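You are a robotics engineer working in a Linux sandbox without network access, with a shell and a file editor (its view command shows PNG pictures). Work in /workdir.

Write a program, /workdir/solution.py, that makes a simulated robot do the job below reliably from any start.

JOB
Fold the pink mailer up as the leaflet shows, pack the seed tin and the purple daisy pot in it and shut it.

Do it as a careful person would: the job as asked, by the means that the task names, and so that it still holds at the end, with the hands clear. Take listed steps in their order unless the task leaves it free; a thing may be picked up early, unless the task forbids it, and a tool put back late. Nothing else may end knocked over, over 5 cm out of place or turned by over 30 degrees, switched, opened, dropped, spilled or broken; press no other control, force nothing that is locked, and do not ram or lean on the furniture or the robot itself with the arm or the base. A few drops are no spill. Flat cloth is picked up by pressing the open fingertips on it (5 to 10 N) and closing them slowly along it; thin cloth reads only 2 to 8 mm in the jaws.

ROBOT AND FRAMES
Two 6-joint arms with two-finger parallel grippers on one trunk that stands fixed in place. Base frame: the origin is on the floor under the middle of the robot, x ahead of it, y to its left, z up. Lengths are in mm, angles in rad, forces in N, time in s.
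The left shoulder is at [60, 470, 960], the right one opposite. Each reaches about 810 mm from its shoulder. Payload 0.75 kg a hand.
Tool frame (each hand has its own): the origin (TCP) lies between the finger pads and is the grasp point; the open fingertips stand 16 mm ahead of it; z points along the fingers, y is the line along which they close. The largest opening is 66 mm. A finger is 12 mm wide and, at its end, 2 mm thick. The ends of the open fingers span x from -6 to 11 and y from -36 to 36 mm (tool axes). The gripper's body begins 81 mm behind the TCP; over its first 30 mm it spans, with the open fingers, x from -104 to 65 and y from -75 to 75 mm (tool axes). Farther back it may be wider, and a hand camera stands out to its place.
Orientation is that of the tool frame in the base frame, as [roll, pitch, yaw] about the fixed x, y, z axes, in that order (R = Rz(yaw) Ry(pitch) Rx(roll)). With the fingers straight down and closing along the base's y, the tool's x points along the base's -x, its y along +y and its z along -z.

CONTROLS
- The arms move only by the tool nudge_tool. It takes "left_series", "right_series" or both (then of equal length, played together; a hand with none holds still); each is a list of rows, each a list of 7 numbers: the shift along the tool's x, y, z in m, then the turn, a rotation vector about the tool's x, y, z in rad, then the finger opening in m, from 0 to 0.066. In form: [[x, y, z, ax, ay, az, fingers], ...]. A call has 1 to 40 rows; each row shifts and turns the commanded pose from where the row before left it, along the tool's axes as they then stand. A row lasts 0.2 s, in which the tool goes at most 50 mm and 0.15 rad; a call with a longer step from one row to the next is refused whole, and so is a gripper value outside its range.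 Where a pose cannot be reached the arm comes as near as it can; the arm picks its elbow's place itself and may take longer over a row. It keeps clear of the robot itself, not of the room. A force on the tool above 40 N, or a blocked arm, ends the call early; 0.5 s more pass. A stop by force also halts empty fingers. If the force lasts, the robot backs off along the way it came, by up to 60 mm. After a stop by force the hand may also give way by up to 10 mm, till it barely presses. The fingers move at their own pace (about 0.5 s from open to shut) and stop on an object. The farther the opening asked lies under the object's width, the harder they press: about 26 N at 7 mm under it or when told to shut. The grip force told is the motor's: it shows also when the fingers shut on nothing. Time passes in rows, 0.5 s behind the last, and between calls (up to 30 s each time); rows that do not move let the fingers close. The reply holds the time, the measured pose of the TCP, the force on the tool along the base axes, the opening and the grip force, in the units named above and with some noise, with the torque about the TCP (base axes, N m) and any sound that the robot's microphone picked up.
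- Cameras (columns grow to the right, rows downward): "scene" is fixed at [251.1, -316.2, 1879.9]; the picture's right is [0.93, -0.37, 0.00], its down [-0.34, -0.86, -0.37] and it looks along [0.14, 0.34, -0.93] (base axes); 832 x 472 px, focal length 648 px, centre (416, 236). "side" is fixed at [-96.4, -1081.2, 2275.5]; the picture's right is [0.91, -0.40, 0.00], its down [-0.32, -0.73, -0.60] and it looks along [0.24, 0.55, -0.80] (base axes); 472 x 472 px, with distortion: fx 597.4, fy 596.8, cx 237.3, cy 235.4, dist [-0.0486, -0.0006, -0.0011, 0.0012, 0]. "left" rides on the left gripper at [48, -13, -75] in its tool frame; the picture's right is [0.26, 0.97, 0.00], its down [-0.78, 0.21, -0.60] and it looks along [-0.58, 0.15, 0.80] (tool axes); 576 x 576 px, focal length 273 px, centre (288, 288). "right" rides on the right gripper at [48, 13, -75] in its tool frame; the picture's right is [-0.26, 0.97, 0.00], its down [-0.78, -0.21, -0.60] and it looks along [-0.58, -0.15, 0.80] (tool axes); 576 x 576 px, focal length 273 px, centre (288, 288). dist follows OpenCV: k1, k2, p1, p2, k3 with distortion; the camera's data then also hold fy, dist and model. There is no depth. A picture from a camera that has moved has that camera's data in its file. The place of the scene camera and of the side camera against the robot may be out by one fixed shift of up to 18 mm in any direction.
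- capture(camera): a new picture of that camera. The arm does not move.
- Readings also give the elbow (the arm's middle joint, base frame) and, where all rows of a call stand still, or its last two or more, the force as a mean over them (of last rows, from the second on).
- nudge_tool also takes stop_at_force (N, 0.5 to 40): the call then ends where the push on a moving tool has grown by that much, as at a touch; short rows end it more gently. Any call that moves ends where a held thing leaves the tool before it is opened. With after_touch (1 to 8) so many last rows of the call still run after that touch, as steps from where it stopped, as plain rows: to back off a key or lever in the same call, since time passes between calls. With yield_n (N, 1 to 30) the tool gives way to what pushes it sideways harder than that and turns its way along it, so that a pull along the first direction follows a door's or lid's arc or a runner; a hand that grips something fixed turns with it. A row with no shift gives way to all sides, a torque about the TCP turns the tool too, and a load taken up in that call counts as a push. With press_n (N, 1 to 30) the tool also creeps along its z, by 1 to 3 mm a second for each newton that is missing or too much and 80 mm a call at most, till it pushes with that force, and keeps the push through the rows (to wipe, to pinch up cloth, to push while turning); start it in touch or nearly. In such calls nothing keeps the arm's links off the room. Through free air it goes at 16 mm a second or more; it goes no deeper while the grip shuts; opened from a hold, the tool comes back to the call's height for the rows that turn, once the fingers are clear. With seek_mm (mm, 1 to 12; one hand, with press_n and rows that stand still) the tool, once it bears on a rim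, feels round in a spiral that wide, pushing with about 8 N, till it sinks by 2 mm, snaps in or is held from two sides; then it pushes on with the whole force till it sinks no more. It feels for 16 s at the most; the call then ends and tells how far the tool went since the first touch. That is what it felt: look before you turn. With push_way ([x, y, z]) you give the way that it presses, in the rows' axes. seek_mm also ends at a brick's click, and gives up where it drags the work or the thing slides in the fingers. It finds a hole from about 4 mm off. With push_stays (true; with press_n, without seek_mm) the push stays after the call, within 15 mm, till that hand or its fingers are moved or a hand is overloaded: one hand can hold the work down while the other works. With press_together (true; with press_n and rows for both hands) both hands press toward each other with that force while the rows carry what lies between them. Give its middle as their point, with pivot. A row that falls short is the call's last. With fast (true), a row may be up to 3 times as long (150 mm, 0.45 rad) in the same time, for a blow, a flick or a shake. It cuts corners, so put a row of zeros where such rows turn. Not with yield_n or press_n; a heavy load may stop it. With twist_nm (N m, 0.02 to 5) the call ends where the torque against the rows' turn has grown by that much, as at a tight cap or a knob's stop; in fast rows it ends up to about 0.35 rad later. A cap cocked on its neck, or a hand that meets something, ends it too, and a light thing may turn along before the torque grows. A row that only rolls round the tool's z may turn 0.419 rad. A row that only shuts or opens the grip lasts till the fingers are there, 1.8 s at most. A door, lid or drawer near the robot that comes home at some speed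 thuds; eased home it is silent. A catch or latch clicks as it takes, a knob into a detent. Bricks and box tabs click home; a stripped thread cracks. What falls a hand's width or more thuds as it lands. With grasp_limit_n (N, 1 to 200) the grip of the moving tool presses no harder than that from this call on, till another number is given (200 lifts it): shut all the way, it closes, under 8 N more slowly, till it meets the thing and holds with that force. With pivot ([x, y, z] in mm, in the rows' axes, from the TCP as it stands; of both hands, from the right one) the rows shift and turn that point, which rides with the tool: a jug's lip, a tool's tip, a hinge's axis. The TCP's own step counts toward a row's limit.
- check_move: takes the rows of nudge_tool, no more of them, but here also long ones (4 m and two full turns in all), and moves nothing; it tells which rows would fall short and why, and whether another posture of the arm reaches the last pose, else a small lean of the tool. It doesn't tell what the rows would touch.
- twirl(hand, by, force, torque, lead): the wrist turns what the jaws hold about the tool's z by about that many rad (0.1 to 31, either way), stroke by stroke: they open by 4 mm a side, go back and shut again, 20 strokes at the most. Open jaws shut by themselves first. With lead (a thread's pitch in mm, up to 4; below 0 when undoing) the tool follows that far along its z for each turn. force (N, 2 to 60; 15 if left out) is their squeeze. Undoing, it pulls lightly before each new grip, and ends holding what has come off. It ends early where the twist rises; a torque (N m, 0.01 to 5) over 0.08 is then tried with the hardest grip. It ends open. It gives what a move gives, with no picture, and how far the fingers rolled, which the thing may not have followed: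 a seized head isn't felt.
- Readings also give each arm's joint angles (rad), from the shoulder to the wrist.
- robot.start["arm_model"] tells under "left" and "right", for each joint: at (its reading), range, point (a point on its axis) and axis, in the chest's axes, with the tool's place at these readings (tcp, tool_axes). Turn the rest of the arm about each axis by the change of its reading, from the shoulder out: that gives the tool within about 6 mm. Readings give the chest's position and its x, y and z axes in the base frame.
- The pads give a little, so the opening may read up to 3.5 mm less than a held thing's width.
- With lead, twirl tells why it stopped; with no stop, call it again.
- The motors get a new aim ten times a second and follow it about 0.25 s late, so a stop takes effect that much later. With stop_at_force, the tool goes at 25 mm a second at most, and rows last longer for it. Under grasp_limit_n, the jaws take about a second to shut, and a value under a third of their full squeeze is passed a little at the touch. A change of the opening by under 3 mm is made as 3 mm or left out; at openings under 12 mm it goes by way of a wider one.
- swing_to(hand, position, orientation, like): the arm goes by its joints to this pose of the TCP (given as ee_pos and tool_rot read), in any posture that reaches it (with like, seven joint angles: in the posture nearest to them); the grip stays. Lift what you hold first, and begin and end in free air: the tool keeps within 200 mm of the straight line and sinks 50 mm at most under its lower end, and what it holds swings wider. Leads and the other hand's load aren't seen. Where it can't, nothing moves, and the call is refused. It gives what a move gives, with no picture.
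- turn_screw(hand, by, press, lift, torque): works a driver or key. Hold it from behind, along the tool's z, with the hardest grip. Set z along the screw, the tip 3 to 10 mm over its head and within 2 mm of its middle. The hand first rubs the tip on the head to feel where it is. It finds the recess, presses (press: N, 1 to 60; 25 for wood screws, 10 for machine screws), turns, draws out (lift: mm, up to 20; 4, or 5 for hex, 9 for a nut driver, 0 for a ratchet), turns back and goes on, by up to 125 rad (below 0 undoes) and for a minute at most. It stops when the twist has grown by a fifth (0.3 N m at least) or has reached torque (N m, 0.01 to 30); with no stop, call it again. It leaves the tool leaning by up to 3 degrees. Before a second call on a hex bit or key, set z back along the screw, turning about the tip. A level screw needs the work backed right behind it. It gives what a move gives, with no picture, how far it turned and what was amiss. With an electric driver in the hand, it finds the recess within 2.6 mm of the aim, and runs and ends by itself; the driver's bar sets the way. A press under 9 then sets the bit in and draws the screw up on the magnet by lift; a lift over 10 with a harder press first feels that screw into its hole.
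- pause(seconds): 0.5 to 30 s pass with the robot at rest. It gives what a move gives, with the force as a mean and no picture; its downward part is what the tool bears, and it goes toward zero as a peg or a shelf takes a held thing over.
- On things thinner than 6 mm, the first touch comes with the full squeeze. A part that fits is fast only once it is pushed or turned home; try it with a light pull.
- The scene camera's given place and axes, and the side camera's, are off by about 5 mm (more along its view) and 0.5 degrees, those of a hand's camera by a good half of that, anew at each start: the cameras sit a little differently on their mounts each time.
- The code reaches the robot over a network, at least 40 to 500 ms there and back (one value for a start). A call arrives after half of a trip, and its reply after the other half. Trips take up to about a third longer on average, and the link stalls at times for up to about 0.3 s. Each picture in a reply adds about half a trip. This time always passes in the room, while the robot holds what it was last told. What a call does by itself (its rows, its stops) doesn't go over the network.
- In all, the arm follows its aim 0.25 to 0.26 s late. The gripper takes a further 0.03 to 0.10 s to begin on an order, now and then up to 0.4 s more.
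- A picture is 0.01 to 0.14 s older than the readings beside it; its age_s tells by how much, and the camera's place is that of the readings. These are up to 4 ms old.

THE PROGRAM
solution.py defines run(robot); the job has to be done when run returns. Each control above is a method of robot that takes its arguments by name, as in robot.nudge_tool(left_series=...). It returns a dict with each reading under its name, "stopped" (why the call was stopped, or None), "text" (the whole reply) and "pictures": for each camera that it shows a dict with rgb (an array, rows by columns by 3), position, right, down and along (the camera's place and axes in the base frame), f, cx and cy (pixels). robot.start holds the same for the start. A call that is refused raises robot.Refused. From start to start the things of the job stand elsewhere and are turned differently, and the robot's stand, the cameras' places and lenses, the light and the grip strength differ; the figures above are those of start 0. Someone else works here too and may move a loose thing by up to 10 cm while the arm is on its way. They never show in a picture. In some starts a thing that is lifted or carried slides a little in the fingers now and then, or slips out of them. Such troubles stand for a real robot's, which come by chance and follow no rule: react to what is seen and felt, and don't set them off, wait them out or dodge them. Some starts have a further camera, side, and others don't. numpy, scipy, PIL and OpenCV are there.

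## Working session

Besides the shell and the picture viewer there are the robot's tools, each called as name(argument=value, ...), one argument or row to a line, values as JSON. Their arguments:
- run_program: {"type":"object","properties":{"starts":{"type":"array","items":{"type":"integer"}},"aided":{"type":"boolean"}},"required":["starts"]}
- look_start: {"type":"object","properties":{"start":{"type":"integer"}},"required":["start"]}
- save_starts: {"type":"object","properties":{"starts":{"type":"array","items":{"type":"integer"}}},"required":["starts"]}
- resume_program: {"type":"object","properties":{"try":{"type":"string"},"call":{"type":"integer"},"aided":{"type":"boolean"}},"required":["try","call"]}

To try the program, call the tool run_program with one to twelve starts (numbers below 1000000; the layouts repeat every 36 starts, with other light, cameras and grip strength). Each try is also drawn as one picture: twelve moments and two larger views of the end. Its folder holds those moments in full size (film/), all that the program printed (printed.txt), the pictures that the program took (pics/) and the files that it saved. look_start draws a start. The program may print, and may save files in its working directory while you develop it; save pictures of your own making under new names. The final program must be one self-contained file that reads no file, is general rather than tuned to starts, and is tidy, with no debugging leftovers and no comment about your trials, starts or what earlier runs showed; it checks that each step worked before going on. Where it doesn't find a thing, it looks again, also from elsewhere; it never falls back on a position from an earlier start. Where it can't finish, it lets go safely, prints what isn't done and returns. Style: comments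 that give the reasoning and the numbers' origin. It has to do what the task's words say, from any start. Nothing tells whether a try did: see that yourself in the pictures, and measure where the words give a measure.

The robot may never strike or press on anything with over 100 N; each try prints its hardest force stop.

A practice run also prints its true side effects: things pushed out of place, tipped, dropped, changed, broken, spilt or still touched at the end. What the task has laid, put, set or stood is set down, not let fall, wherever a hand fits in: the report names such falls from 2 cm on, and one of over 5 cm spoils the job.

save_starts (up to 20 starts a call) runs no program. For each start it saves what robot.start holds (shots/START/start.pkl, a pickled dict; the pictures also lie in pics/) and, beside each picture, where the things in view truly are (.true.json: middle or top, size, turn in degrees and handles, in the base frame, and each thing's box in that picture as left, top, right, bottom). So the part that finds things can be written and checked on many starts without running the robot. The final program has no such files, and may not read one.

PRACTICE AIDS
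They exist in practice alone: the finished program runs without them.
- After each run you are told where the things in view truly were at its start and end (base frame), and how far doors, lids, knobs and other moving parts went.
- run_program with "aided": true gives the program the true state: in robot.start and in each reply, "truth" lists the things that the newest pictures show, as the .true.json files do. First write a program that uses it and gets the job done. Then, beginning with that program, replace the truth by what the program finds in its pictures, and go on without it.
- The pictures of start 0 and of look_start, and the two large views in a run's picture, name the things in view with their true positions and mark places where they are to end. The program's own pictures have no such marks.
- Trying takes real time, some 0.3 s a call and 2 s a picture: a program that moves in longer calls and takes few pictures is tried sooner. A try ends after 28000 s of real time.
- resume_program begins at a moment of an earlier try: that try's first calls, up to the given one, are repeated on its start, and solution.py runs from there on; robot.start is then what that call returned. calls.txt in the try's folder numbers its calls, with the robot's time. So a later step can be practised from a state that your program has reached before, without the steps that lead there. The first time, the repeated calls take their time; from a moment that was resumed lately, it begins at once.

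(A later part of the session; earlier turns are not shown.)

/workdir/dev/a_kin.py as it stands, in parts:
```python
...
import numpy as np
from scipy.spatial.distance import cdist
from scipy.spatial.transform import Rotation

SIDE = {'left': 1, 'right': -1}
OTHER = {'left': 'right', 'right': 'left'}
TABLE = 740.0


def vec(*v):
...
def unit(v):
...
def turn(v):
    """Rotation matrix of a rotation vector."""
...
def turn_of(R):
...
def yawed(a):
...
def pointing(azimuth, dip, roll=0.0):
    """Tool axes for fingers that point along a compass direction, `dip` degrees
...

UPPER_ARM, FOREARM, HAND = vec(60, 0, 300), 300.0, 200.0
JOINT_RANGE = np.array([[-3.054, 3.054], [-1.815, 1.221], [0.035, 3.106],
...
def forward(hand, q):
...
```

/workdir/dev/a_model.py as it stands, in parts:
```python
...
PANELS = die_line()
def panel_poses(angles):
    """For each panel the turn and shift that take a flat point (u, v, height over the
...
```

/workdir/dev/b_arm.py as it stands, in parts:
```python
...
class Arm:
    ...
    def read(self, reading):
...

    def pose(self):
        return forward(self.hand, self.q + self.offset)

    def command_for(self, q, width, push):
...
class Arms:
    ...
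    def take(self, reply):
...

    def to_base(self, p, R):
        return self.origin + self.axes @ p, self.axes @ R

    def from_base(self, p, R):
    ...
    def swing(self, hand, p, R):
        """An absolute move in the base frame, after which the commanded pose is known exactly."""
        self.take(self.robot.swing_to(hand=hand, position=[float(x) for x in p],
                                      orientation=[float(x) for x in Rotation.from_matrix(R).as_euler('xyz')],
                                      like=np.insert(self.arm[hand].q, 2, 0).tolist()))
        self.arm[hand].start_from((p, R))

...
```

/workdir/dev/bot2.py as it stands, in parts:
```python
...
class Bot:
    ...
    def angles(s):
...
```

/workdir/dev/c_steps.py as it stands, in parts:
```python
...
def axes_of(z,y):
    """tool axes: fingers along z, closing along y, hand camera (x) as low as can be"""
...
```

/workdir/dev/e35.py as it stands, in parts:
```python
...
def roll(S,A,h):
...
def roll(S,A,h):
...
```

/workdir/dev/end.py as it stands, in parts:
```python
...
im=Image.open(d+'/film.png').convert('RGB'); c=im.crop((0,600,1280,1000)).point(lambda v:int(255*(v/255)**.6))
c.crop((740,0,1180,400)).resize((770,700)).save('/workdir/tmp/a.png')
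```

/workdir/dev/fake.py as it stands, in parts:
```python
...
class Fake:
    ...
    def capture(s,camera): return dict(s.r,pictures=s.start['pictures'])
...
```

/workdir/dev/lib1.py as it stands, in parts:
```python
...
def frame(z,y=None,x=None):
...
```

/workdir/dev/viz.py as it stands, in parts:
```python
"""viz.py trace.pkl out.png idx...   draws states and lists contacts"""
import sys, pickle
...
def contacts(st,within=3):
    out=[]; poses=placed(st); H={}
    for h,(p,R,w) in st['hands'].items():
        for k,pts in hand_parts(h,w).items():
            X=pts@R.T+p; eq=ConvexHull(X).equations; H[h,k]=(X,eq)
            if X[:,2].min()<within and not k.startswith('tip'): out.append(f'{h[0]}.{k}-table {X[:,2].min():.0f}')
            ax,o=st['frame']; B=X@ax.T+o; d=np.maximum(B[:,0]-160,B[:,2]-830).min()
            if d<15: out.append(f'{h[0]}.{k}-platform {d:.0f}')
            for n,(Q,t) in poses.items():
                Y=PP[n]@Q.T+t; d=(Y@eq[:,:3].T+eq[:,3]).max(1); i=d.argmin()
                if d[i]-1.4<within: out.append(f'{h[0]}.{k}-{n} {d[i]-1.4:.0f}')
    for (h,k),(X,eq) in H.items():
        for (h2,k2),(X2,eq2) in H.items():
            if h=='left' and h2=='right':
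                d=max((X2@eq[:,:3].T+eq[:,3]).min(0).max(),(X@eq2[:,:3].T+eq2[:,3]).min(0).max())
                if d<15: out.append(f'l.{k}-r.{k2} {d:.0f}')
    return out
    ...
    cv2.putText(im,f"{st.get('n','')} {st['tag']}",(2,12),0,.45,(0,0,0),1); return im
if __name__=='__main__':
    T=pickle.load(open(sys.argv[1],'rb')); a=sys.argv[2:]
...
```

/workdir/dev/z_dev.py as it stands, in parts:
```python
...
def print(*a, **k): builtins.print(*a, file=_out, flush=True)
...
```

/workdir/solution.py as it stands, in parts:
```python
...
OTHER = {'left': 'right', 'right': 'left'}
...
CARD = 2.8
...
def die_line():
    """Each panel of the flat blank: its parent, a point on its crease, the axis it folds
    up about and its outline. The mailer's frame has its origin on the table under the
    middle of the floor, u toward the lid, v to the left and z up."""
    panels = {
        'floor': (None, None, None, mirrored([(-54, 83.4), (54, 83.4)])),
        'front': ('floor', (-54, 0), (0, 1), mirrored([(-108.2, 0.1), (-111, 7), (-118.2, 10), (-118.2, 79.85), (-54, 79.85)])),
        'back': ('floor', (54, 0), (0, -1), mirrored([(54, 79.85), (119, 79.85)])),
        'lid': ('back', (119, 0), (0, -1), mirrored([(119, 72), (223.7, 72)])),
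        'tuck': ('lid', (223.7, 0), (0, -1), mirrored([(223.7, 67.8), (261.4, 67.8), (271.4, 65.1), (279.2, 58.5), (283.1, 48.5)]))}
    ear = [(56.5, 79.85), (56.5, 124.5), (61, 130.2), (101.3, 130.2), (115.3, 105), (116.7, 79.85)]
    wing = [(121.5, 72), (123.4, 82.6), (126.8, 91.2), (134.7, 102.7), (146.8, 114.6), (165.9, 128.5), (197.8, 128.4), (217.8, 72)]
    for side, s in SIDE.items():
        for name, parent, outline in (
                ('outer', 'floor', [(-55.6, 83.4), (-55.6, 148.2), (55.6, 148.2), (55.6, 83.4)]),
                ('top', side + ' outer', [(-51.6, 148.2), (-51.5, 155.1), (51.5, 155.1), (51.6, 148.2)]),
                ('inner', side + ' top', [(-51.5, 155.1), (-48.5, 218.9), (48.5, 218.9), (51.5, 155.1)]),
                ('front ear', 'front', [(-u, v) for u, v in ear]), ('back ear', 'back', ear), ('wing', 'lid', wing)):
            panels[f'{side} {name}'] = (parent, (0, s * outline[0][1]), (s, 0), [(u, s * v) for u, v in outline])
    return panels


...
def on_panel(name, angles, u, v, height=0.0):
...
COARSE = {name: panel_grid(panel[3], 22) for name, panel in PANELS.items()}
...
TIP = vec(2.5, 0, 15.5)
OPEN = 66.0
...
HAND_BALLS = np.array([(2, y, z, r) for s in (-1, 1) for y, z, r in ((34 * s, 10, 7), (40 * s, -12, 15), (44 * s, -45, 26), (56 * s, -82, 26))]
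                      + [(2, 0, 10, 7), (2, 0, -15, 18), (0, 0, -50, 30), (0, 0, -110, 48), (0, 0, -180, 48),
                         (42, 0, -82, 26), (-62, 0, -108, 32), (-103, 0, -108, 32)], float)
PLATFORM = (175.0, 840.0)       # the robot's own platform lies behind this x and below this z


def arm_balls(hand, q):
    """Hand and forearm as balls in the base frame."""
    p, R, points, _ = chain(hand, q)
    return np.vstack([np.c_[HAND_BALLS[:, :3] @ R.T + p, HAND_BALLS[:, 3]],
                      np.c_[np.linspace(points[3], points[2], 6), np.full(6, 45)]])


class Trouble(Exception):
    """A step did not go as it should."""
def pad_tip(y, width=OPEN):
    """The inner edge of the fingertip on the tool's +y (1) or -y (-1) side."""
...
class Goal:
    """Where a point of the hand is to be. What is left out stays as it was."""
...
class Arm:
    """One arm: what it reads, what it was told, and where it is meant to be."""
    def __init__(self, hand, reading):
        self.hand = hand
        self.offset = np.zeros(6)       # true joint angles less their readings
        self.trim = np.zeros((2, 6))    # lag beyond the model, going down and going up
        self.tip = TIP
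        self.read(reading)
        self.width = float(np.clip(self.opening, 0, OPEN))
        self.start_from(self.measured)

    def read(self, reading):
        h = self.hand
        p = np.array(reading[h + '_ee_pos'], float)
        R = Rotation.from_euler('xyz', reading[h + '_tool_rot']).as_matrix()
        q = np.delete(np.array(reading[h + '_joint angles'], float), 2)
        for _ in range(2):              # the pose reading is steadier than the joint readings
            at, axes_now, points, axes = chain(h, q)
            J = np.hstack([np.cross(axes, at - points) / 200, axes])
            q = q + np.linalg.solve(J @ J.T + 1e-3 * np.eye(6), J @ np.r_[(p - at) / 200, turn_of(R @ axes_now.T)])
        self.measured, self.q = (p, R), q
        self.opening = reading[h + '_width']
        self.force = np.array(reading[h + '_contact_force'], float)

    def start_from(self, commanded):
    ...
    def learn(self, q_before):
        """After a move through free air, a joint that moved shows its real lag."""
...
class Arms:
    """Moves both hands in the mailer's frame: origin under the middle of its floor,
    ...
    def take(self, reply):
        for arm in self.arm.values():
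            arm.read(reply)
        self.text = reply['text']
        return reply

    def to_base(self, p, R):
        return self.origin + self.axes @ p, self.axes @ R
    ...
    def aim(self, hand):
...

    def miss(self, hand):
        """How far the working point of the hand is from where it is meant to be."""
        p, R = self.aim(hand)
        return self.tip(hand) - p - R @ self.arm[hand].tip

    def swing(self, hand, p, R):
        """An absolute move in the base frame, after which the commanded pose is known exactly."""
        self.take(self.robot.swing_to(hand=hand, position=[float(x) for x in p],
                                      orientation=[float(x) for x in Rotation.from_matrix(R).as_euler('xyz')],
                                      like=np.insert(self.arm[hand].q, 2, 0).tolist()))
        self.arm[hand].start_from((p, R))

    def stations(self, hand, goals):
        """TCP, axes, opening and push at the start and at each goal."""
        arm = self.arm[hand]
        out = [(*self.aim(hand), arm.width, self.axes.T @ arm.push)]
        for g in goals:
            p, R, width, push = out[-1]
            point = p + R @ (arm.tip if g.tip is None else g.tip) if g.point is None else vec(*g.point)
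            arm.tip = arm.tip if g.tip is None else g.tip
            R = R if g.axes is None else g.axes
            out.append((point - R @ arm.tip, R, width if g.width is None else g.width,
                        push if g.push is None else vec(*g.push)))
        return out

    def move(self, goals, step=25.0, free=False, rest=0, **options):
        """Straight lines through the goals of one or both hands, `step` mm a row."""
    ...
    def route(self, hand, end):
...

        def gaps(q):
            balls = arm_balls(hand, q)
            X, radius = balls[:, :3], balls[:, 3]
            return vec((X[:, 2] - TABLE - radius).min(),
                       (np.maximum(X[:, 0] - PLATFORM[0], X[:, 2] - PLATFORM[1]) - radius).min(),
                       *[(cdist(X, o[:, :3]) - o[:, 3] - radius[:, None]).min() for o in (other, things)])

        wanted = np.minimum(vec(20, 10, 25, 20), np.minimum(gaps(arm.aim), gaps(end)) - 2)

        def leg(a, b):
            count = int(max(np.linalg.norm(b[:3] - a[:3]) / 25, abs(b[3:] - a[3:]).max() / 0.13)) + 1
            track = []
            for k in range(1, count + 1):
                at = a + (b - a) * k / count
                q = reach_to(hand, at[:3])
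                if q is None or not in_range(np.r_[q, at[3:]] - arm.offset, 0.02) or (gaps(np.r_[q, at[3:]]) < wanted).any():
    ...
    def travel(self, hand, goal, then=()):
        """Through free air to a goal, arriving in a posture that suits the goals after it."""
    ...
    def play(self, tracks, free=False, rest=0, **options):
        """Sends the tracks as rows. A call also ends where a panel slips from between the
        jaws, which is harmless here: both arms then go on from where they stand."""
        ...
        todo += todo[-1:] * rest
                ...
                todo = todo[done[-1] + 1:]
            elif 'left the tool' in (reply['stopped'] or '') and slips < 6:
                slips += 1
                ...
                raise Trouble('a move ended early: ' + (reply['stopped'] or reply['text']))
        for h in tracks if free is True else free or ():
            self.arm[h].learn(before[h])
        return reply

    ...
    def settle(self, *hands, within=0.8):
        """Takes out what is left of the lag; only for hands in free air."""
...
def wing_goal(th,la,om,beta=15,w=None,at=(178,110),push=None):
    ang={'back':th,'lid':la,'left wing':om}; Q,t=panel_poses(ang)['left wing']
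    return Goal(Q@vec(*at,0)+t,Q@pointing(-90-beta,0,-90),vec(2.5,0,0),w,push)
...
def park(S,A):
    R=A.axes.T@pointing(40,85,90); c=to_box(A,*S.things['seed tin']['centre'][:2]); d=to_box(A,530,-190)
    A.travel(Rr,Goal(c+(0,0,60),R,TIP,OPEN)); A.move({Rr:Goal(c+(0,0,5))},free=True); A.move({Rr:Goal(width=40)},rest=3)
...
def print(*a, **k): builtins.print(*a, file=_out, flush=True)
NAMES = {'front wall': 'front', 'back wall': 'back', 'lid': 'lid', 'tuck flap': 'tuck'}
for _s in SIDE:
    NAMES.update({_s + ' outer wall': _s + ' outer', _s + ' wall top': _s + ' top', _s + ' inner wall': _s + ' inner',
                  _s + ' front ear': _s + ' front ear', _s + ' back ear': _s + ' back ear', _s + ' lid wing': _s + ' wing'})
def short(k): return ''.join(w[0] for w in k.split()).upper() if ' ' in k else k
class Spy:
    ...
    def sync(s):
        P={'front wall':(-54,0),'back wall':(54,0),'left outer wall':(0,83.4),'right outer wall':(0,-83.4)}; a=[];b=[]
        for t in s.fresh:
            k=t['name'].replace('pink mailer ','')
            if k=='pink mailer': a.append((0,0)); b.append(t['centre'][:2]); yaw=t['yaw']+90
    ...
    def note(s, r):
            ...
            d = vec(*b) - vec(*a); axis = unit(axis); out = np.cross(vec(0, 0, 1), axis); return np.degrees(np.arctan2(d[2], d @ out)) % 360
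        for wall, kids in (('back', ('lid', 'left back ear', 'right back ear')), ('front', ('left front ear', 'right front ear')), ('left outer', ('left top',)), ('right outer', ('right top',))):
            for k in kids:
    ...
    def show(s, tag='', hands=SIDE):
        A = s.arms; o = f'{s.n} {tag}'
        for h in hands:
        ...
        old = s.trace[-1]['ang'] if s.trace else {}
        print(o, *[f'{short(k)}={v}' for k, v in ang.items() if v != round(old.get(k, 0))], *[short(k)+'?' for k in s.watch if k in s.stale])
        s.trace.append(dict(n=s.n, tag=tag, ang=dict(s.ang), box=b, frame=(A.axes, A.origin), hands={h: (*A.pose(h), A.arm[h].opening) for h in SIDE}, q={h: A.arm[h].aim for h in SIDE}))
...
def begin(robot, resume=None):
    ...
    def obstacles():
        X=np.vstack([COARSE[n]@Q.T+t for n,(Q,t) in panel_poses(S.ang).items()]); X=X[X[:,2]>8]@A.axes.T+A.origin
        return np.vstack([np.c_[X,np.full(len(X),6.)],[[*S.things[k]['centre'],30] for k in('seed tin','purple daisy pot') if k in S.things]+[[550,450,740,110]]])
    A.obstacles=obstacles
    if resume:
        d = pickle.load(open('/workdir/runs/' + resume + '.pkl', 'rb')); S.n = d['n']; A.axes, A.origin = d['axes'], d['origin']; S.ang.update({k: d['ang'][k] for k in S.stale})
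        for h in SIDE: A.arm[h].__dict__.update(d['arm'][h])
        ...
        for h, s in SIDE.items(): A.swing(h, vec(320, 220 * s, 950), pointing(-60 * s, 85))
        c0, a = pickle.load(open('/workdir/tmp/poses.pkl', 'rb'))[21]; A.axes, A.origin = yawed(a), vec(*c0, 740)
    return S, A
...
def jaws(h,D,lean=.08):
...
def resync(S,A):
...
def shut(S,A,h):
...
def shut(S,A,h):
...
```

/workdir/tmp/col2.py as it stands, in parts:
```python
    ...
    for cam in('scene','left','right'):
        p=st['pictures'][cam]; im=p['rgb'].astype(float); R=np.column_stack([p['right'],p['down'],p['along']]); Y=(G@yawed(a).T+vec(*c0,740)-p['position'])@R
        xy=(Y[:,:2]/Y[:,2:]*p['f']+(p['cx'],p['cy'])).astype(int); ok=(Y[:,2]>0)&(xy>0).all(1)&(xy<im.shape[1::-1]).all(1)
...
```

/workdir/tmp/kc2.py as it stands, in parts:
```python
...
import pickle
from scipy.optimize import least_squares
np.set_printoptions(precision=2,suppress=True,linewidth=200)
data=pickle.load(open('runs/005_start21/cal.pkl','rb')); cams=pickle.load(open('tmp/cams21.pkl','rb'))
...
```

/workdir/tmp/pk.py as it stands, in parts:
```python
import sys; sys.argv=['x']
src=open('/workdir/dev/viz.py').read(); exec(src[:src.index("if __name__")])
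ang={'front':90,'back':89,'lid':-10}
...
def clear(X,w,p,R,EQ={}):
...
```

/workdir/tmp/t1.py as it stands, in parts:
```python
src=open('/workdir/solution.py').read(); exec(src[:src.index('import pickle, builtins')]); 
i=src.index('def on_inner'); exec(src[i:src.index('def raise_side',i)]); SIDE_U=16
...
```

```bash
cd /workdir; mkdir -p src; cp dev/a_kin.py src/1_kin.py; cp dev/a_model.py src/2_model.py; cp dev/b_arm.py src/3_arm.py
python3 - <<'E'
import re
s=open('/workdir/src/1_kin.py').read()
s=s.replace("from scipy.spatial.distance","from scipy.optimize import least_squares\nfrom scipy.spatial.distance")
s=s.replace("SIDE = {'left': 1, 'right': -1}\nOTHER = {'left': 'right', 'right': 'left'}\nTABLE = 740.0\n",
"LEFT, RIGHT = 'left', 'right'\nSIDE = {LEFT: 1, RIGHT: -1}\nOTHER = {LEFT: RIGHT, RIGHT: LEFT}\nTABLE = 740.0\nUP = np.array([0, 0, 1.0])\n")
s=s.replace('''UPPER_ARM, FOREARM''','''def axes_of(z, y):
    """Tool axes for fingers that point along z and close as nearly as can be along y."""
    z = unit(z)
    y = unit(y - z * (y @ z))
    return np.column_stack([np.cross(y, z), y, z])


def cos(degrees):
    return np.cos(np.radians(degrees))


def sin(degrees):
    return np.sin(np.radians(degrees))


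def sided(hand, u, v, z):
    """A point given for the left hand, mirrored if the hand is the right one."""
    return vec(u, v * SIDE[hand], z)


def sided_axes(hand, azimuth, dip, roll=0.0):
    return pointing(azimuth * SIDE[hand], dip, roll * SIDE[hand])


UPPER_ARM, FOREARM''')
open('/workdir/src/1_kin.py','w').write(s)
E
cat > src/4_see.py <<'E'


# ---------------------------------------------------------------- seeing

NAMES = list(PANELS)
CREASES = NAMES[1:]
TABLE_COLOUR = vec(118, 140, 163)
CAMERA_ON_HAND = vec(48, -13, -75)


def rim_points(step=4.0):
    """Points along the rim of every panel, the outward direction there, and the panel."""
    rows = []
    for i, name in enumerate(NAMES):
        a = np.array(PANELS[name][3], float)
        b = np.roll(a, -1, 0)
        way = np.sign((a[:, 0] * b[:, 1] - a[:, 1] * b[:, 0]).sum())
        for p, q in zip(a, b):
            count, d = max(1, int(np.linalg.norm(q - p) / step)), unit(q - p)
            rows += [(*(p + (q - p) * (k + 0.5) / count), 0, way * d[1], -way * d[0], 0, i) for k in range(count)]
    rows = np.array(rows)
    return rows[:, :3], rows[:, 3:6], rows[:, 6].astype(int)


def panel_map():
    """Which panel lies at each half millimetre of the flat blank."""
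    labels = np.full((1280, 1280), -1, np.int16)
    for i, name in enumerate(NAMES):
        cv2.fillPoly(labels, [np.round(np.array(PANELS[name][3]) * 16 + 5116).astype(np.int32)], i, shift=3)
    return labels


def hangs_on(name, crease):
    return name == crease or (name is not None and hangs_on(PANELS[name][0], crease))


RIM, RIM_OUT, RIM_PANEL = rim_points()
PANEL_MAP = panel_map()
HANGS_ON = np.array([[hangs_on(name, crease) for crease in CREASES] for name in NAMES])


class Shape:
    """The mailer in the base frame. Its state is x, y, heading and the creases' angles, in mm and degrees."""

    def __init__(self, state):
        self.state = state
        self.origin, self.axes = vec(*state[:2], TABLE), yawed(np.radians(state[2]))
        poses = panel_poses(dict(zip(CREASES, state[3:])))
        self.turns = self.axes @ np.array([poses[name][0] for name in NAMES])
        self.shifts = np.array([poses[name][1] for name in NAMES]) @ self.axes.T + self.origin

    def hit(self, place, rays):
        """The panel that each ray from this place meets first, or -1."""
        start = np.einsum('pji,pj->pi', self.turns, place - self.shifts).astype(np.float32)[:, :, None]
        way = self.turns.transpose(0, 2, 1).astype(np.float32) @ rays.T.astype(np.float32)
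        far = -start[:, 2] / (way[:, 2] + 1e-9)
        cell = np.clip(2 * (start[:, :2] + far[:, None] * way[:, :2]) + 640, 0, 1279).astype(np.int32)
        far[(far < 0) | (PANEL_MAP[cell[:, 1], cell[:, 0]] != np.arange(len(NAMES))[:, None])] = np.inf
        return np.where(far.min(0) < np.inf, far.argmin(0), -1)

    def rates(self, points, panels):
        """How points on these panels move with each number of the state."""
        pivots = np.array([self.turns[i] @ vec(*PANELS[name][1], 0) + self.shifts[i] for i, name in enumerate(NAMES) if i])
        axes = np.array([self.turns[i] @ vec(*PANELS[name][2], 0) for i, name in enumerate(NAMES) if i])
        folds = np.cross(axes, points[:, None] - pivots) * HANGS_ON[panels][:, :, None]
        turns = np.concatenate([np.cross(UP, points - self.origin)[:, None], folds], 1)
        return np.concatenate([np.tile(np.eye(3)[:2], (len(points), 1, 1)), np.radians(turns)], 1)


def sample(image, pixels):
    pixels = pixels.astype(np.float32)
    return cv2.remap(image, pixels[..., 0], pixels[..., 1], cv2.INTER_LINEAR, borderValue=0)


class View:
    """A picture, with its camera's pose and how far that may be out (rad, mm)."""

    def __init__(self, picture, axes, place, slack):
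        self.axes, self.place, self.slack = axes, place, slack
        self.f, self.centre = picture['f'], vec(picture['cx'], picture['cy']) - 0.5
        rgb = cv2.GaussianBlur(np.asarray(picture['rgb'], np.float32), (0, 0), 0.7)
        bluish = rgb[(rgb[..., 2] > rgb[..., 0] + 15) & (rgb[..., 1] > 70)]
        self.rgb = rgb * (TABLE_COLOUR / np.median(bluish, 0) if len(bluish) > 2000 else np.ones(3)).astype(np.float32)
        r, g, b = self.rgb.transpose(2, 0, 1)
        self.card = (((r - g) > 0.11 * r + 2) & (r > 70) & (b > 0.92 * g)).astype(np.float32)
        self.table = ((b - r > 0.07 * b + 2) & (g > r) & (g > 40)).astype(np.float32)
        self.warmth = r - b

    def project(self, points):
        seen = (points - self.place) @ self.axes
        return self.centre + self.f * seen[..., :2] / np.maximum(seen[..., 2:], 1)

    def rays(self, pixels):
        return np.c_[(pixels - self.centre) / self.f, np.ones(len(pixels))] @ self.axes.T

    def within(self, points, pixels):
        return ((points - self.place) @ self.axes[:, 2] > 30) & (pixels > 3).all(-1) & (pixels < vec(*self.card.shape[::-1]) - 4).all(-1)

    def edges(self, shape):
        """The panel rims that this camera should see: their points, panels, pixels and
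        outward directions in the picture, and the panel seen beyond each (-1 for none)."""
        turns = shape.turns[RIM_PANEL]
        points = np.einsum('nij,nj->ni', turns, RIM) + shape.shifts[RIM_PANEL]
        out, face = np.einsum('nij,nj->ni', turns, RIM_OUT), turns[:, :, 2]
        middle = self.project(points)
        along = self.project(points + np.cross(face, out)) - middle
        across = along[:, ::-1] * (1, -1) / (np.linalg.norm(along, axis=1, keepdims=True) + 1e-9)
        across *= np.sign(((self.project(points + out) - middle) * across).sum(1, keepdims=True))
        points = points + 0.75 * face * np.sign(((self.project(points + face) - middle) * across).sum(1, keepdims=True))
        pixels = self.project(points)
        shown = self.within(points, pixels) & (shape.hit(self.place, self.rays(middle - 1.2 * across)) == RIM_PANEL)
        beyond = shape.hit(self.place, self.rays(pixels[shown] + 2.5 * across[shown]))
        return points[shown], RIM_PANEL[shown], pixels[shown], across[shown], beyond

    def match(self, shape, reach):
        """Rim points that have a step from card to table within `reach` pixels, and where that is."""
        points, panels, pixels, across, beyond = self.edges(shape)
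        if not len(points):
            return points, panels, pixels, across
        steps = np.arange(-reach - 3, reach + 3.1, 0.5)
        line = pixels[:, None] + across[:, None] * steps[:, None]
        warmth, steps = sample(self.warmth, line), steps[6:-6]
        rise = (warmth[:, 5:-7] - warmth[:, 7:-5]) * (sample(self.card, line)[:, :-12] > 0.5) * (sample(self.table, line)[:, 12:] > 0.5)
        best, rows = np.argmax(rise / (1 + (steps / reach) ** 2), 1), np.arange(len(rise))
        near = np.clip(best[:, None] + np.arange(-3, 4), 0, len(steps) - 1)
        weight = np.maximum(rise[rows[:, None], near], 0) ** 2 + 1e-6
        found = pixels + across * ((weight * steps[near]).sum(1) / weight.sum(1))[:, None]
        good = (beyond < 0) & (rise[rows, best] > 8)
        return points[good], panels[good], found[good], across[good]


def fit(views, state, spread, reaches):
    """Moves the mailer's state and the views' cameras till the rims lie on the pictures'
    edges. `spread` tells how far each number of the state may be out. Returns the new
    state and the number of rim points that then fit to within a pixel."""
    spread = np.concatenate([spread] + [np.repeat(view.slack, 3) for view in views])
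    moved, size, state = np.zeros(len(spread)), len(state), state.copy()
    for reach in reaches:
        shape, rows, misses = Shape(state), [], []
        for i, view in enumerate(views):
            points, panels, found, across = view.match(shape, reach)
            seen = (points - view.place) @ view.axes
            slope = view.f / seen[:, 2:] * np.c_[across, -(across * seen[:, :2]).sum(1) / seen[:, 2]] @ view.axes.T
            row = np.zeros((len(points), len(spread)))
            row[:, :size] = np.einsum('nkj,nj->nk', shape.rates(points, panels), slope)
            row[:, size + 6 * i:size + 6 * i + 6] = np.c_[np.cross(slope, points - view.place), -slope]
            rows.append(row * spread)
            misses.append(((view.project(points) - found) * across).sum(1))
        rows, misses, step = np.vstack(rows), np.concatenate(misses), np.zeros(len(spread))
        for scale in (reach / 2, reach / 4, reach / 6):
            weight = 1 / (1 + ((misses + rows @ step) / max(scale, 0.5)) ** 2) ** 2 / max(scale, 1)
            step = -np.linalg.solve(rows.T @ (rows * weight[:, None]) + np.eye(len(spread)), rows.T @ (weight * misses) + moved)
        moved += step
        change = step * spread
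        state += change[:size]
        for view, own in zip(views, change[size:].reshape(-1, 6)):
            view.axes, view.place = turn(own[:3]) @ view.axes, view.place + own[3:]
    return state, int((abs(misses + rows @ step) < 1).sum())


CELL = 4.0
MAP = np.mgrid[60:900:CELL, -520:620:CELL].transpose(1, 2, 0)


def from_above(view, image, height=0.0):
    """What a view shows of a level plane over the table, cell by cell."""
    points = np.dstack([MAP, np.full(MAP.shape[:2], TABLE + height)])
    pixels = view.project(points)
    return sample(image, np.where(view.within(points, pixels)[..., None], pixels, -9))


def search(views, state):
    """Where on the table, at any heading, the flat blank's outline covers most card and
    least table. Returns that state and the share of the outline that was seen as card."""
    evidence = sum(from_above(view, view.card - view.table) for view in views).clip(-1, 1)
    best = (-np.inf, state)
    for heading in range(-180, 180, 3):
        stencil = np.zeros((151, 151), np.float32)
        for _, _, _, outline in PANELS.values():
            corners = np.array(outline) @ yawed(np.radians(heading))[:2, :2].T / CELL + 75
            cv2.fillPoly(stencil, [np.round(corners[:, ::-1] * 8).astype(np.int32)], 1, shift=3)
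        score = cv2.filter2D(evidence, -1, stencil / stencil.sum(), borderType=cv2.BORDER_CONSTANT)
        if score.max() > best[0]:
            best = (score.max(), np.r_[MAP[np.unravel_index(score.argmax(), score.shape)], heading, state[3:]])
    return best[1], best[0]


def given_pose(picture):
    u, _, vt = np.linalg.svd(np.column_stack([picture['right'], picture['down'], picture['along']]))
    return u @ vt, np.array(picture['position'], float)


class Eyes:
    """The cameras, their calibration, and what they have shown of the mailer."""

    def __init__(self, robot, arms):
        self.robot, self.arms = robot, arms
        self.mount = {hand: np.zeros(6) for hand in SIDE}
        self.scene = None
        self.angles = dict.fromkeys(CREASES, 0.0)
        self.sightings = []

    def state(self):
        axes = self.arms.axes
        return vec(*self.arms.origin[:2], np.degrees(np.arctan2(axes[1, 0], axes[0, 0])), *self.angles.values())

    def believe(self, state):
        self.arms.reframe(vec(*state[:2], TABLE), yawed(np.radians(state[2])))
        self.angles.update(zip(CREASES, state[3:]))

    def shoot(self, camera):
        return self.arms.take(self.robot.capture(camera=camera))['pictures'][camera]

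    def camera_pose(self, hand, q, on_tool, offset, mount):
        p, R = forward(hand, q + offset)
        return R @ turn(mount[:3]) @ on_tool[0], p + R @ (on_tool[1] + mount[3:])

    def on_tool(self, hand, picture):
        (axes, place), (p, R) = given_pose(picture), self.arms.arm[hand].measured
        return R.T @ axes, R.T @ (place - p)

    def view(self, camera):
        picture = self.shoot(camera)
        if camera == 'scene':
            return View(picture, *(self.scene or given_pose(picture)), (0.0003, 0.3))
        arm = self.arms.arm[camera]
        return View(picture, *self.camera_pose(camera, arm.q, self.on_tool(camera, picture), arm.offset, self.mount[camera]), (0.004, 1.0))

    def sight(self, hand):
        """Finds the hand's camera against the flat blank, for the calibration."""
        picture, arm, state = self.shoot(hand), self.arms.arm[hand], self.state()
        on_tool = self.on_tool(hand, picture)
        view = View(picture, *self.camera_pose(hand, arm.q, on_tool, arm.offset, self.mount[hand]), (0.1, 25))
        count = fit([view], state, np.zeros(len(state)), (50, 40, 30, 20, 12, 8, 5, 3, 2, 2))[1]
        if count >= 100:
            self.sightings.append((hand, arm.q, on_tool, self.arms.from_base(view.place, view.axes), view))
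            self.calibrate()
        return count >= 100

    def calibrate(self):
        """The joints read some degrees off, the same all through a start. These offsets, the
        cameras' seats on the hands and the blank's place are what best explains all sightings."""
        state = self.state()
        spread = np.r_[30, 30, 3, np.tile(np.r_[0.02, 0.02, 0.02, 0.06, 0.06, 0.06, [0.005] * 3, [2.5] * 3], 2)]

        def misses(x):
            change, out = x * spread, [x]
            origin, axes = vec(*(state[:2] + change[:2]), TABLE), yawed(np.radians(state[2] + change[2]))
            for hand, q, on_tool, (place, seen), _ in self.sightings:
                own = change[3:15] if hand == LEFT else change[15:]
                R, c = self.camera_pose(hand, q, on_tool, own[:6], own[6:])
                error = axes @ seen @ R.T
                ahead = 90 * forward(hand, q)[1][:, 2]
                out += [(origin + axes @ place + error @ ahead - c - ahead) / 0.7, turn_of(error) / 0.004]
            return np.concatenate(out)

        change = least_squares(misses, np.zeros(len(spread)), loss='soft_l1', f_scale=2).x * spread
        for hand, own in zip(SIDE, change[3:].reshape(2, 12)):
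            self.arms.arm[hand].recalibrate(own[:6])
            self.mount[hand] = own[6:]
        state[:3] += change[:3]
        self.believe(state)
E
python3 - <<'E'
s=open('/workdir/src/3_arm.py').read()
s=s.replace('''    def pose(self):
        return forward(self.hand, self.q + self.offset)
''','''    def recalibrate(self, offset):
        self.aim, self.offset = self.aim + offset - self.offset, offset

    def pose(self):
        return forward(self.hand, self.q + self.offset)
''')
s=s.replace('''    def to_base(self, p, R):''','''    def reframe(self, origin, axes):
        self.origin, self.axes = origin, axes

    def to_base(self, p, R):''')
open('/workdir/src/3_arm.py','w').write(s)
E
cat > tmp/t_search.py <<'E'
exec(''.join(open(f'src/{n}.py').read() for n in('1_kin','2_model','3_arm','4_see')))
import pickle,time
np.set_printoptions(precision=1,suppress=True,linewidth=200)
poses=pickle.load(open('tmp/poses.pkl','rb')); t=time.time()
for n in range(0,36):
    st=pickle.load(open(f'shots/{n}/start.pkl','rb')); c0,a=poses[n]; p=st['pictures']['scene']; v=View(p,*given_pose(p),(1e-6,1e-6))
    s,sc=search([v],np.zeros(3+len(CREASES))); s,k=fit([v],s,np.r_[20,20,5,np.zeros(len(CREASES))],(6,4,3,2)); o=f'{n} {sc:.2f} {k} {s[:3]-vec(*c0,np.degrees(a))}'
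    for h in SIDE:
        p=st['pictures'][h]; v=View(p,*given_pose(p),(.1,25)); o+=f' {fit([v],s,s*0,(50,40,30,20,12,8,5,3,2,2))[1]}'
    print(o,end='\n' if n%3==2 else ' | ')
print((time.time()-t)/36,len(RIM))
E
python3 tmp/t_search.py
```

```text
0 0.96 353 [ 2.2 -6.7 -0.2] 206 0 | 1 0.87 303 [ -2.5 -17.5   0.1] 251 89 | 2 0.91 164 [ 8.8 27.7  0.2] 245 89
3 0.89 302 [ -6.1 -22.    0.2] 189 103 | 4 0.93 360 [7.3 5.9 0. ] 216 0 | 5 0.74 293 [-7.   6.9 -0.5] 277 88
6 0.63 212 [-15.5 -10.1   0.6] 241 101 | 7 0.81 295 [7.1 3.4 0.2] 336 110 | 8 0.87 242 [  5.2 -12.9   0.2] 219 84
9 0.96 227 [ -4.  -15.8   0.1] 142 83 | 10 0.75 225 [  3.2 -14.8   0.1] 260 166 | 11 0.96 355 [-15.2  13.5   0.1] 306 171
12 0.98 289 [ 8.2 14.6  0. ] 268 99 | 13 0.92 307 [-23.7  19.2   0.3] 199 118 | 14 0.87 259 [-3.3 -3.2  0.1] 248 172
15 0.90 273 [10.3 12.1 -0.3] 236 93 | 16 0.82 285 [6.6 6.6 0. ] 222 107 | 17 0.93 256 [-11.7  -0.1   0.2] 171 207
18 0.87 277 [ -6.4 -12.4  -0.2] 225 118 | 19 0.96 143 [-1.2 28.7  0. ] 310 0 | 20 0.82 171 [ 7.2 -9.3  0.5] 230 73
21 0.96 242 [-2.2 14.9 -0.2] 199 0 | 22 0.79 216 [-2.7  7.8 -0.2] 290 101 | 23 0.81 179 [13.   4.3  0.2] 208 165
24 0.95 315 [12.8  1.3 -0.1] 266 103 | 25 0.77 216 [  7.  -11.4   0. ] 233 87 | 26 0.79 156 [6.5 9.  0.2] 220 169
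27 0.20 1 [ 516.7  -91.7 -149.5] 0 0 | 28 0.88 280 [4.  2.7 0.5] 215 92 | 29 0.83 292 [-8.8 18.9 -0.2] 248 66
30 0.92 258 [-9.2 -9.3  0. ] 176 124 | 31 0.87 300 [ 9.4 -8.   0.1] 319 80 | 32 0.86 275 [-11.5 -15.8  -0.2] 280 90
33 0.95 323 [6.5 4.6 0.2] 234 129 | 34 0.86 202 [ 7.3 12.7 -0.5] 233 103 | 35 0.79 298 [-12.2  -6.3   0.2] 265 86
0.5339407192336189 1323
```

```bash
cd /workdir; python3 - <<'E'
s=open('/workdir/src/4_see.py').read()
s=s.replace('''        bluish = rgb[''','''        r, g, b = rgb.transpose(2, 0, 1)
        self.card = ((r - g > np.minimum(0.08 * r, 0.5 * (255 - g)) + 3) & (r > 70) & (g - b < 0.25 * (r - g))).astype(np.float32)
        bluish = rgb[''').replace('''        self.card = (((r - g) > 0.11 * r + 2) & (r > 70) & (b > 0.92 * g)).astype(np.float32)
''','')
open('/workdir/src/4_see.py','w').write(s)
E
cat > tmp/t2.py <<'E'
exec(''.join(open(f'src/{n}.py').read() for n in('1_kin','2_model','3_arm','4_see')))
import pickle,time
T=[]
for n in (2,19,27,26):
    st=pickle.load(open(f'shots/{n}/start.pkl','rb')); p=st['pictures']['scene']; v=View(p,*given_pose(p),(1e-6,1e-6))
    s,sc=search([v],np.zeros(3+len(CREASES))); s,k=fit([v],s,np.r_[20,20,5,np.zeros(len(CREASES))],(6,4,3,2)); print(n,sc,k)
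    sh=Shape(s); X,_,xy,ac,be=v.edges(sh); f=v.match(sh,2)[2]; c=xy.mean(0).astype(int); K=1.5
    def crop(a): return cv2.resize(cv2.getRectSubPix(a,(260,260),(float(c[0]),float(c[1]))),None,fx=K,fy=K)
    im=crop(np.ascontiguousarray(p['rgb'])); m=crop((np.dstack([v.card,v.card*0,v.table])*255).astype('u1'))
    for q in (f-c+130)*K: cv2.circle(im,tuple(q.astype(int)),1,(0,255,0),-1)
    T.append(np.vstack([im,m]))
cv2.imwrite('tmp/a.png',np.hstack(T)[...,::-1])
E
python3 tmp/t2.py
```

```text
2 0.92428625 166
19 0.9529831 142
27 0.77156776 296
26 0.7930458 156
```

View /workdir/tmp/a.png

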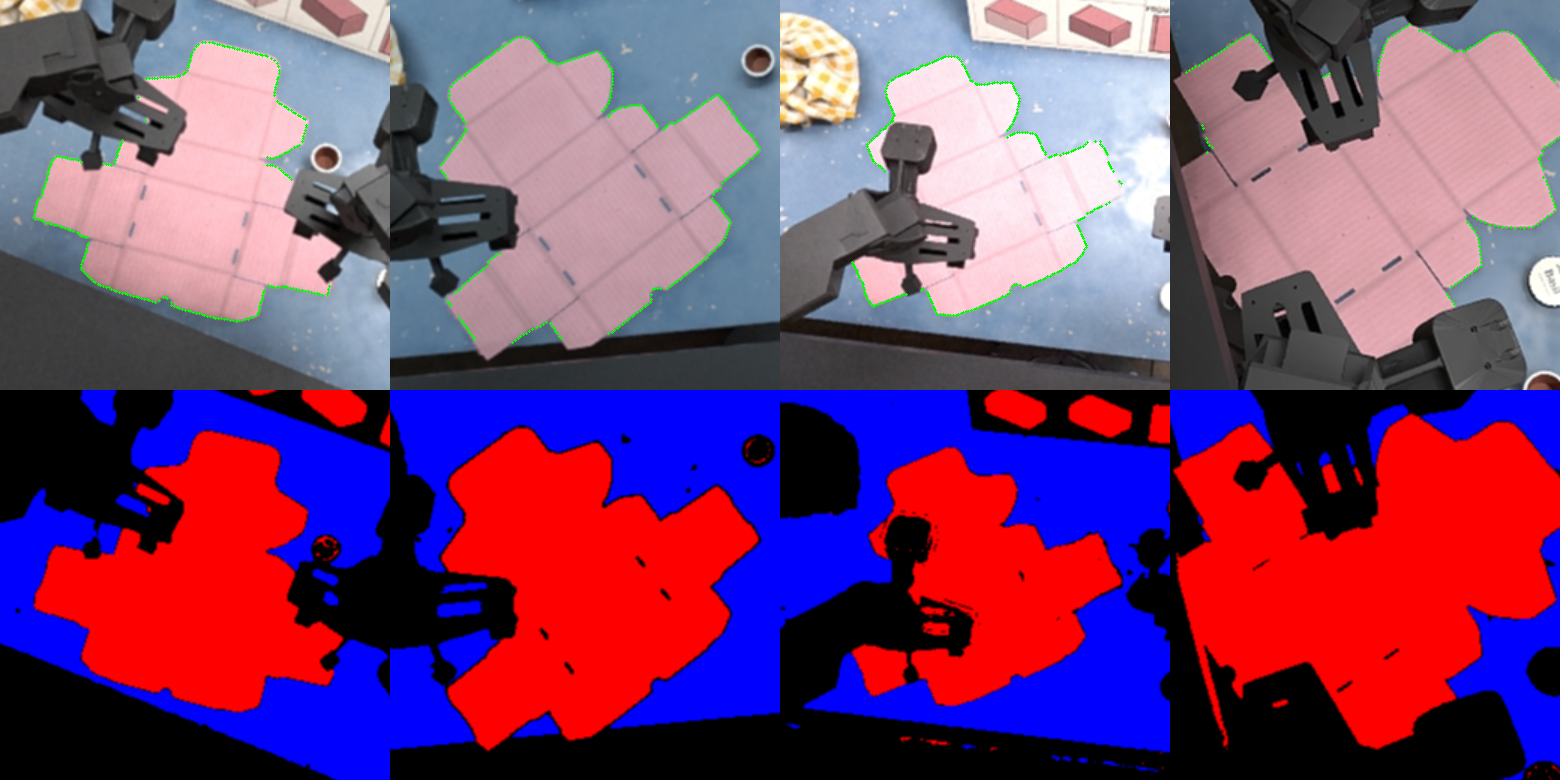

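```bash
cd /workdir; cat > src/5_job.py <<'E'


# ---------------------------------------------------------------- the job

PAD = vec(2.5, 0, 0)            # between the finger pads
HEEL = vec(6.5, 0, 16)          # the edge of the fingertips that meets the card when the hand leans
# Where the middle of the mailer's floor is brought. Flat, its lid must stay short of the
# leaflet; later, the hands need room between its front wall and the robot's platform.
FLAT_PLACE, WORK_PLACE = vec(315, 30), vec(383, 30)
TIN, POT = 'seed tin', 'purple daisy pot'
# Diameter and height; then the fingertips' height on it, the hand's dip and heading and the
# place in the box. These keep the hand off the walls and the raised lid, and the wings' way free.
THINGS = {TIN: (50, 18, 7, 79, 0, (-5, -19)), POT: (42, 36, 21, 66, 20, (19, 26))}
SIDE_U = 12.0                   # where along a side wall the fingers work


class Unfinished(Exception):
    """A part of the job failed however often it was tried."""


def viewing(hand, point, azimuth, dip, roll, distance):
    """The hand placed so that its camera sees this point beside the fingers."""
    sight = pointing(azimuth, dip, roll)
    axes = sight @ turn((0, np.radians(20), 0))
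    camera = CAMERA_ON_HAND * (1, SIDE[hand], 1)
    return Goal(point - distance * sight[:, 2] + axes @ (TIP - camera), axes, TIP, OPEN)


def wing_grip(hand, back, lid, wing, skew, at, width=None, down=0.0):
    """The jaws across a lid wing, the fingers pointing at its crease and `skew` degrees toward the back wall."""
    Q, t = panel_poses({'back': back, 'lid': lid, hand + ' wing': wing})[hand + ' wing']
    return Goal(Q @ sided(hand, *at, 0) + t, Q @ sided_axes(hand, -90 - skew, 0, -90), PAD, width, -down * UP)


def wall_jaws(hand, dip, lean=0.08):
    """Tool axes for jaws across the side wall, with the big camera housing away from the
    lid, and which finger is then the inner one."""
    fingers, up = sided(hand, lean, -cos(dip), -sin(dip)), sided(hand, 0, -sin(dip), cos(dip))
    axes = axes_of(fingers, up)
    return (axes, 1) if axes[0, 0] > 0 else (axes_of(fingers, -up), -1)


class Job:
    def __init__(self, robot):
        self.arms = Arms(robot)
        self.eyes = Eyes(robot, self.arms)
        self.angles = self.eyes.angles
        self.arms.obstacles = self.obstacles
        self.move, self.travel, self.settle = self.arms.move, self.arms.travel, self.arms.settle
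        self.holding = dict.fromkeys(SIDE)      # what each hand holds, and its way off it
        self.things = {}                        # where the things stand that are not packed yet
        self.done = set()

    # ------------------------------------------------------------ looking and holding

    def obstacles(self):
        shape = Shape(self.eyes.state())
        card = np.vstack([COARSE[name] @ Q.T + t for name, Q, t in zip(NAMES, shape.turns, shape.shifts)])
        return np.vstack([np.c_[card, np.full(len(card), 6.0)][card[:, 2] > TABLE + 8], [(0, 0, 0, 0)],
                          *[(*place, TABLE + 15, 30) for place in self.things.values()]])

    def on_table(self, place):
        """A place on the table in the mailer's frame."""
        return self.arms.from_base(vec(*place, TABLE), np.eye(3))[0]

    def back_off(self, hand, distance, width=None):
        """Opens the jaws and draws the hand back along its fingers."""
        if width is not None:
            self.move({hand: Goal(width=width, push=(0, 0, 0))}, rest=2)
        p, R = self.arms.aim(hand)
        self.move({hand: Goal(p - distance * R[:, 2], tip=np.zeros(3), push=(0, 0, 0))})

    def release(self, hand):
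        if self.holding[hand]:
            (_, way_off), self.holding[hand] = self.holding[hand], None
            if way_off is None:
                self.back_off(hand, 65, 40)
            else:
                self.move({hand: [Goal(push=(0, 0, 0)), Goal(self.arms.aimed_tip(hand) + way_off)]})

    def stand_by(self, hand, high=False):
        self.release(hand)
        point, dip = (vec(20, 0, 120), 20) if high else (vec(0, 0, 30), 35)
        goal = viewing(hand, point, -90 * SIDE[hand], dip, 0, 360)
        if np.linalg.norm(self.arms.aimed_tip(hand) - goal.point) > 20:
            self.travel(hand, goal)
        self.arms.resync(hand)

    def look(self, *unsure, high=False, moved=4):
        """The free hands stand by, and the mailer is measured. `unsure` names the creases that may have changed much."""
        free = [hand for hand in SIDE if not self.holding[hand]]
        for hand in free:
            self.stand_by(hand, high)
        self.eyes.look(free, unsure, moved)

    def holds(self, hand, what):
        return bool(self.holding[hand]) and self.holding[hand][0] == what

    def press(self, hand, what, point, axes, force, tip=TIP, width=OPEN, above=(0, 0, 30), high=False):
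        """Holds the mailer down with the fingertips, and looks where that has left it."""
        if self.holds(hand, what):
            return
        if any(self.holding.values()):
            self.release(OTHER[hand])
            self.release(hand)
            self.look(high=high, moved=8)
        self.travel(hand, Goal(point + above, axes, tip, width), [Goal(point)])
        self.move({hand: Goal(point + 6 * UP)}, free=True)
        self.settle(hand, within=1.5)
        self.holding[hand] = (what, vec(*above))
        self.move({hand: [Goal(point), Goal(push=-force * UP)]}, step=3)
        self.look(high=high)
        if np.linalg.norm((self.arms.tip(hand) - point)[:2]) > 15:
            raise Trouble('the mailer is not where the hand took hold')

    def hold_side(self, hand):
        """On the flat side wall, clear of the ears' swing. It takes more force, as it acts through a crease."""
        self.press(hand, 'side', sided(hand, -10, 142, 5), sided_axes(hand, -90, 38), 26, HEEL)

    def hold_floor(self, hand, v=25, force=24):
        """Between the standing walls, the hand leaning away from the lid."""
        self.press(hand, 'floor', sided(hand, -8, v, 5), pointing(180, 98), force, above=(-12, 0, 85))

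    def hold_ridge(self, hand):
        self.press(hand, 'ridge', sided(hand, -5, 79.5, 69), wall_jaws(hand, 52, 0.1)[0], 16, width=0,
                   above=sided(hand, 0, 10, 32), high=True)

    def hold_front(self, hand):
        """Pinches the front wall, sets it upright and bears down on it."""
        if self.holds(hand, 'front'):
            return
        if any(self.holding.values()):
            self.release(OTHER[hand])
            self.release(hand)
            self.look('front', moved=8)
        now, upright = (on_panel('front', {'front': a}, -99, 36 * SIDE[hand]) for a in (self.angles['front'], 89))
        axes = sided_axes(hand, -90, 68, 180)
        self.travel(hand, Goal(now - 50 * axes[:, 2], axes, PAD, 50), [Goal(upright)])
        self.move({hand: Goal(now)}, free=True)
        self.holding[hand] = ('front', None)
        self.move({hand: Goal(upright, width=8)}, step=3)
        self.pinch(hand, 'front wall')
        self.move({hand: Goal(push=-16 * UP)})
        self.angles['front'] = 90
        self.look('front', moved=6)

    def pinch(self, hand, what):
        """One layer of card reads about 2 mm in the shut jaws."""
        self.move({hand: Goal(width=0)}, rest=3)
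        if not 0.9 < self.arms.arm[hand].opening < 3.5:
            raise Trouble(f'the {what} is not in the jaws')

    def grip(self, hand, what, goal, then, distance=55):
        """Slides the open jaws over a panel along the fingers, and shuts them."""
        self.travel(hand, Goal(goal.point - distance * goal.axes[:, 2], goal.axes, goal.tip, goal.width), [goal, *then])
        self.move({hand: goal}, free=True)
        self.pinch(hand, what)

    def recover(self):
        """Both hands let go and draw back, and everything is measured anew."""
        for hand, arm in self.arms.arm.items():
            try:
                if self.holding[hand]:
                    self.release(hand)
                elif self.arms.clearance(hand) < 15:
                    self.move({hand: Goal(width=min(OPEN, arm.opening + 14), push=(0, 0, 0))}, rest=2, grasp_limit_n=200)
                    self.back_off(hand, 65)
            except Trouble:
                self.move({hand: Goal(self.arms.aimed_tip(hand) + 40 * UP, push=(0, 0, 0))})
        self.look(*CREASES, moved=100)

    def until(self, what, done, step, *arguments, tries=4):
        """Repeats a step till its result is seen or felt."""
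        lost = False
        for _ in range(tries):
            try:
                if lost:
                    self.recover()
                    lost = False
                if not done():
                    step(*arguments)
                if done():
                    return
            except Trouble as trouble:
                print(f'trying again to {what}: {trouble}')
                lost = True
        raise Unfinished(what)

    # ------------------------------------------------------------ getting ready

    def survey(self):
        """Finds the blank, calibrates both arms and the scene camera on it, and maps the table."""
        eyes, arms = self.eyes, self.arms
        for azimuth in (90, 60, 115):
            for hand, s in SIDE.items():
                self.travel(hand, viewing(hand, self.on_table((400, 30 * s)), -azimuth * s, 50, 0, 500))
                arms.resync(hand, always=True)
            if eyes.find_blank():
                break
        else:
            raise Trouble('the mailer is not in sight')
        eyes.sightings.clear()
        for hand, s in SIDE.items():
            away = Goal(arms.aimed_tip(hand), arms.aim(hand)[1], TIP)
            for azimuth, dip, roll in ((90, 48, 0), (50, 62, -90), (15, 70, 180), (75, 45, 180), (100, 55, -90), (70, 62, 0)):
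                try:
                    self.travel(hand, viewing(hand, vec(50, 0, 0), -azimuth * s - eyes.state()[2], dip, roll * s, 330))
                except Trouble:
                    continue
                eyes.sight(hand)
            self.travel(hand, away)
        eyes.finish_survey()
        self.done.add('survey')

    def in_the_way(self, places):
        """Whether things at these places would meet the hands or the blank on its way."""
        blocked = (places[..., 0] < WORK_PLACE[0] + 135) | (places[..., 1] > WORK_PLACE[1] - 165)
        for state in np.linspace(self.eyes.state(), np.r_[FLAT_PLACE, np.zeros(1 + len(CREASES))], 8):
            rim = RIM[::3] @ yawed(np.radians(state[2])).T + vec(*state[:2], 0)
            blocked |= cdist(places.reshape(-1, 2), rim[:, :2]).min(1).reshape(blocked.shape) < 40
        return blocked

    def pick(self, name, then):
        """Takes a thing up with the right hand. `then` gives the goals that follow, for the hand's axes."""
        size, height, low, dip, _, _ = THINGS[name]
        arms, arm = self.arms, self.arms.arm[RIGHT]
        for _ in range(3):
            place, options = self.things.pop(name), []
            for heading in range(-30, 100, 10):
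                axes = pointing(heading - self.eyes.state()[2], dip, 180)
                gap = arms.gap(RIGHT, self.on_table(place) + low * UP, axes)
                options.append((abs(heading - 15) / 10 - min(gap, 15), axes))
            self.things[name] = place
            for _, axes in sorted(options, key=lambda option: option[0]):
                point = self.on_table(place) + low * UP
                try:
                    self.travel(RIGHT, Goal(point + (height + 35) * UP, axes, TIP, OPEN), [Goal(point), *then(point, axes)])
                    break
                except Trouble:
                    continue
            else:
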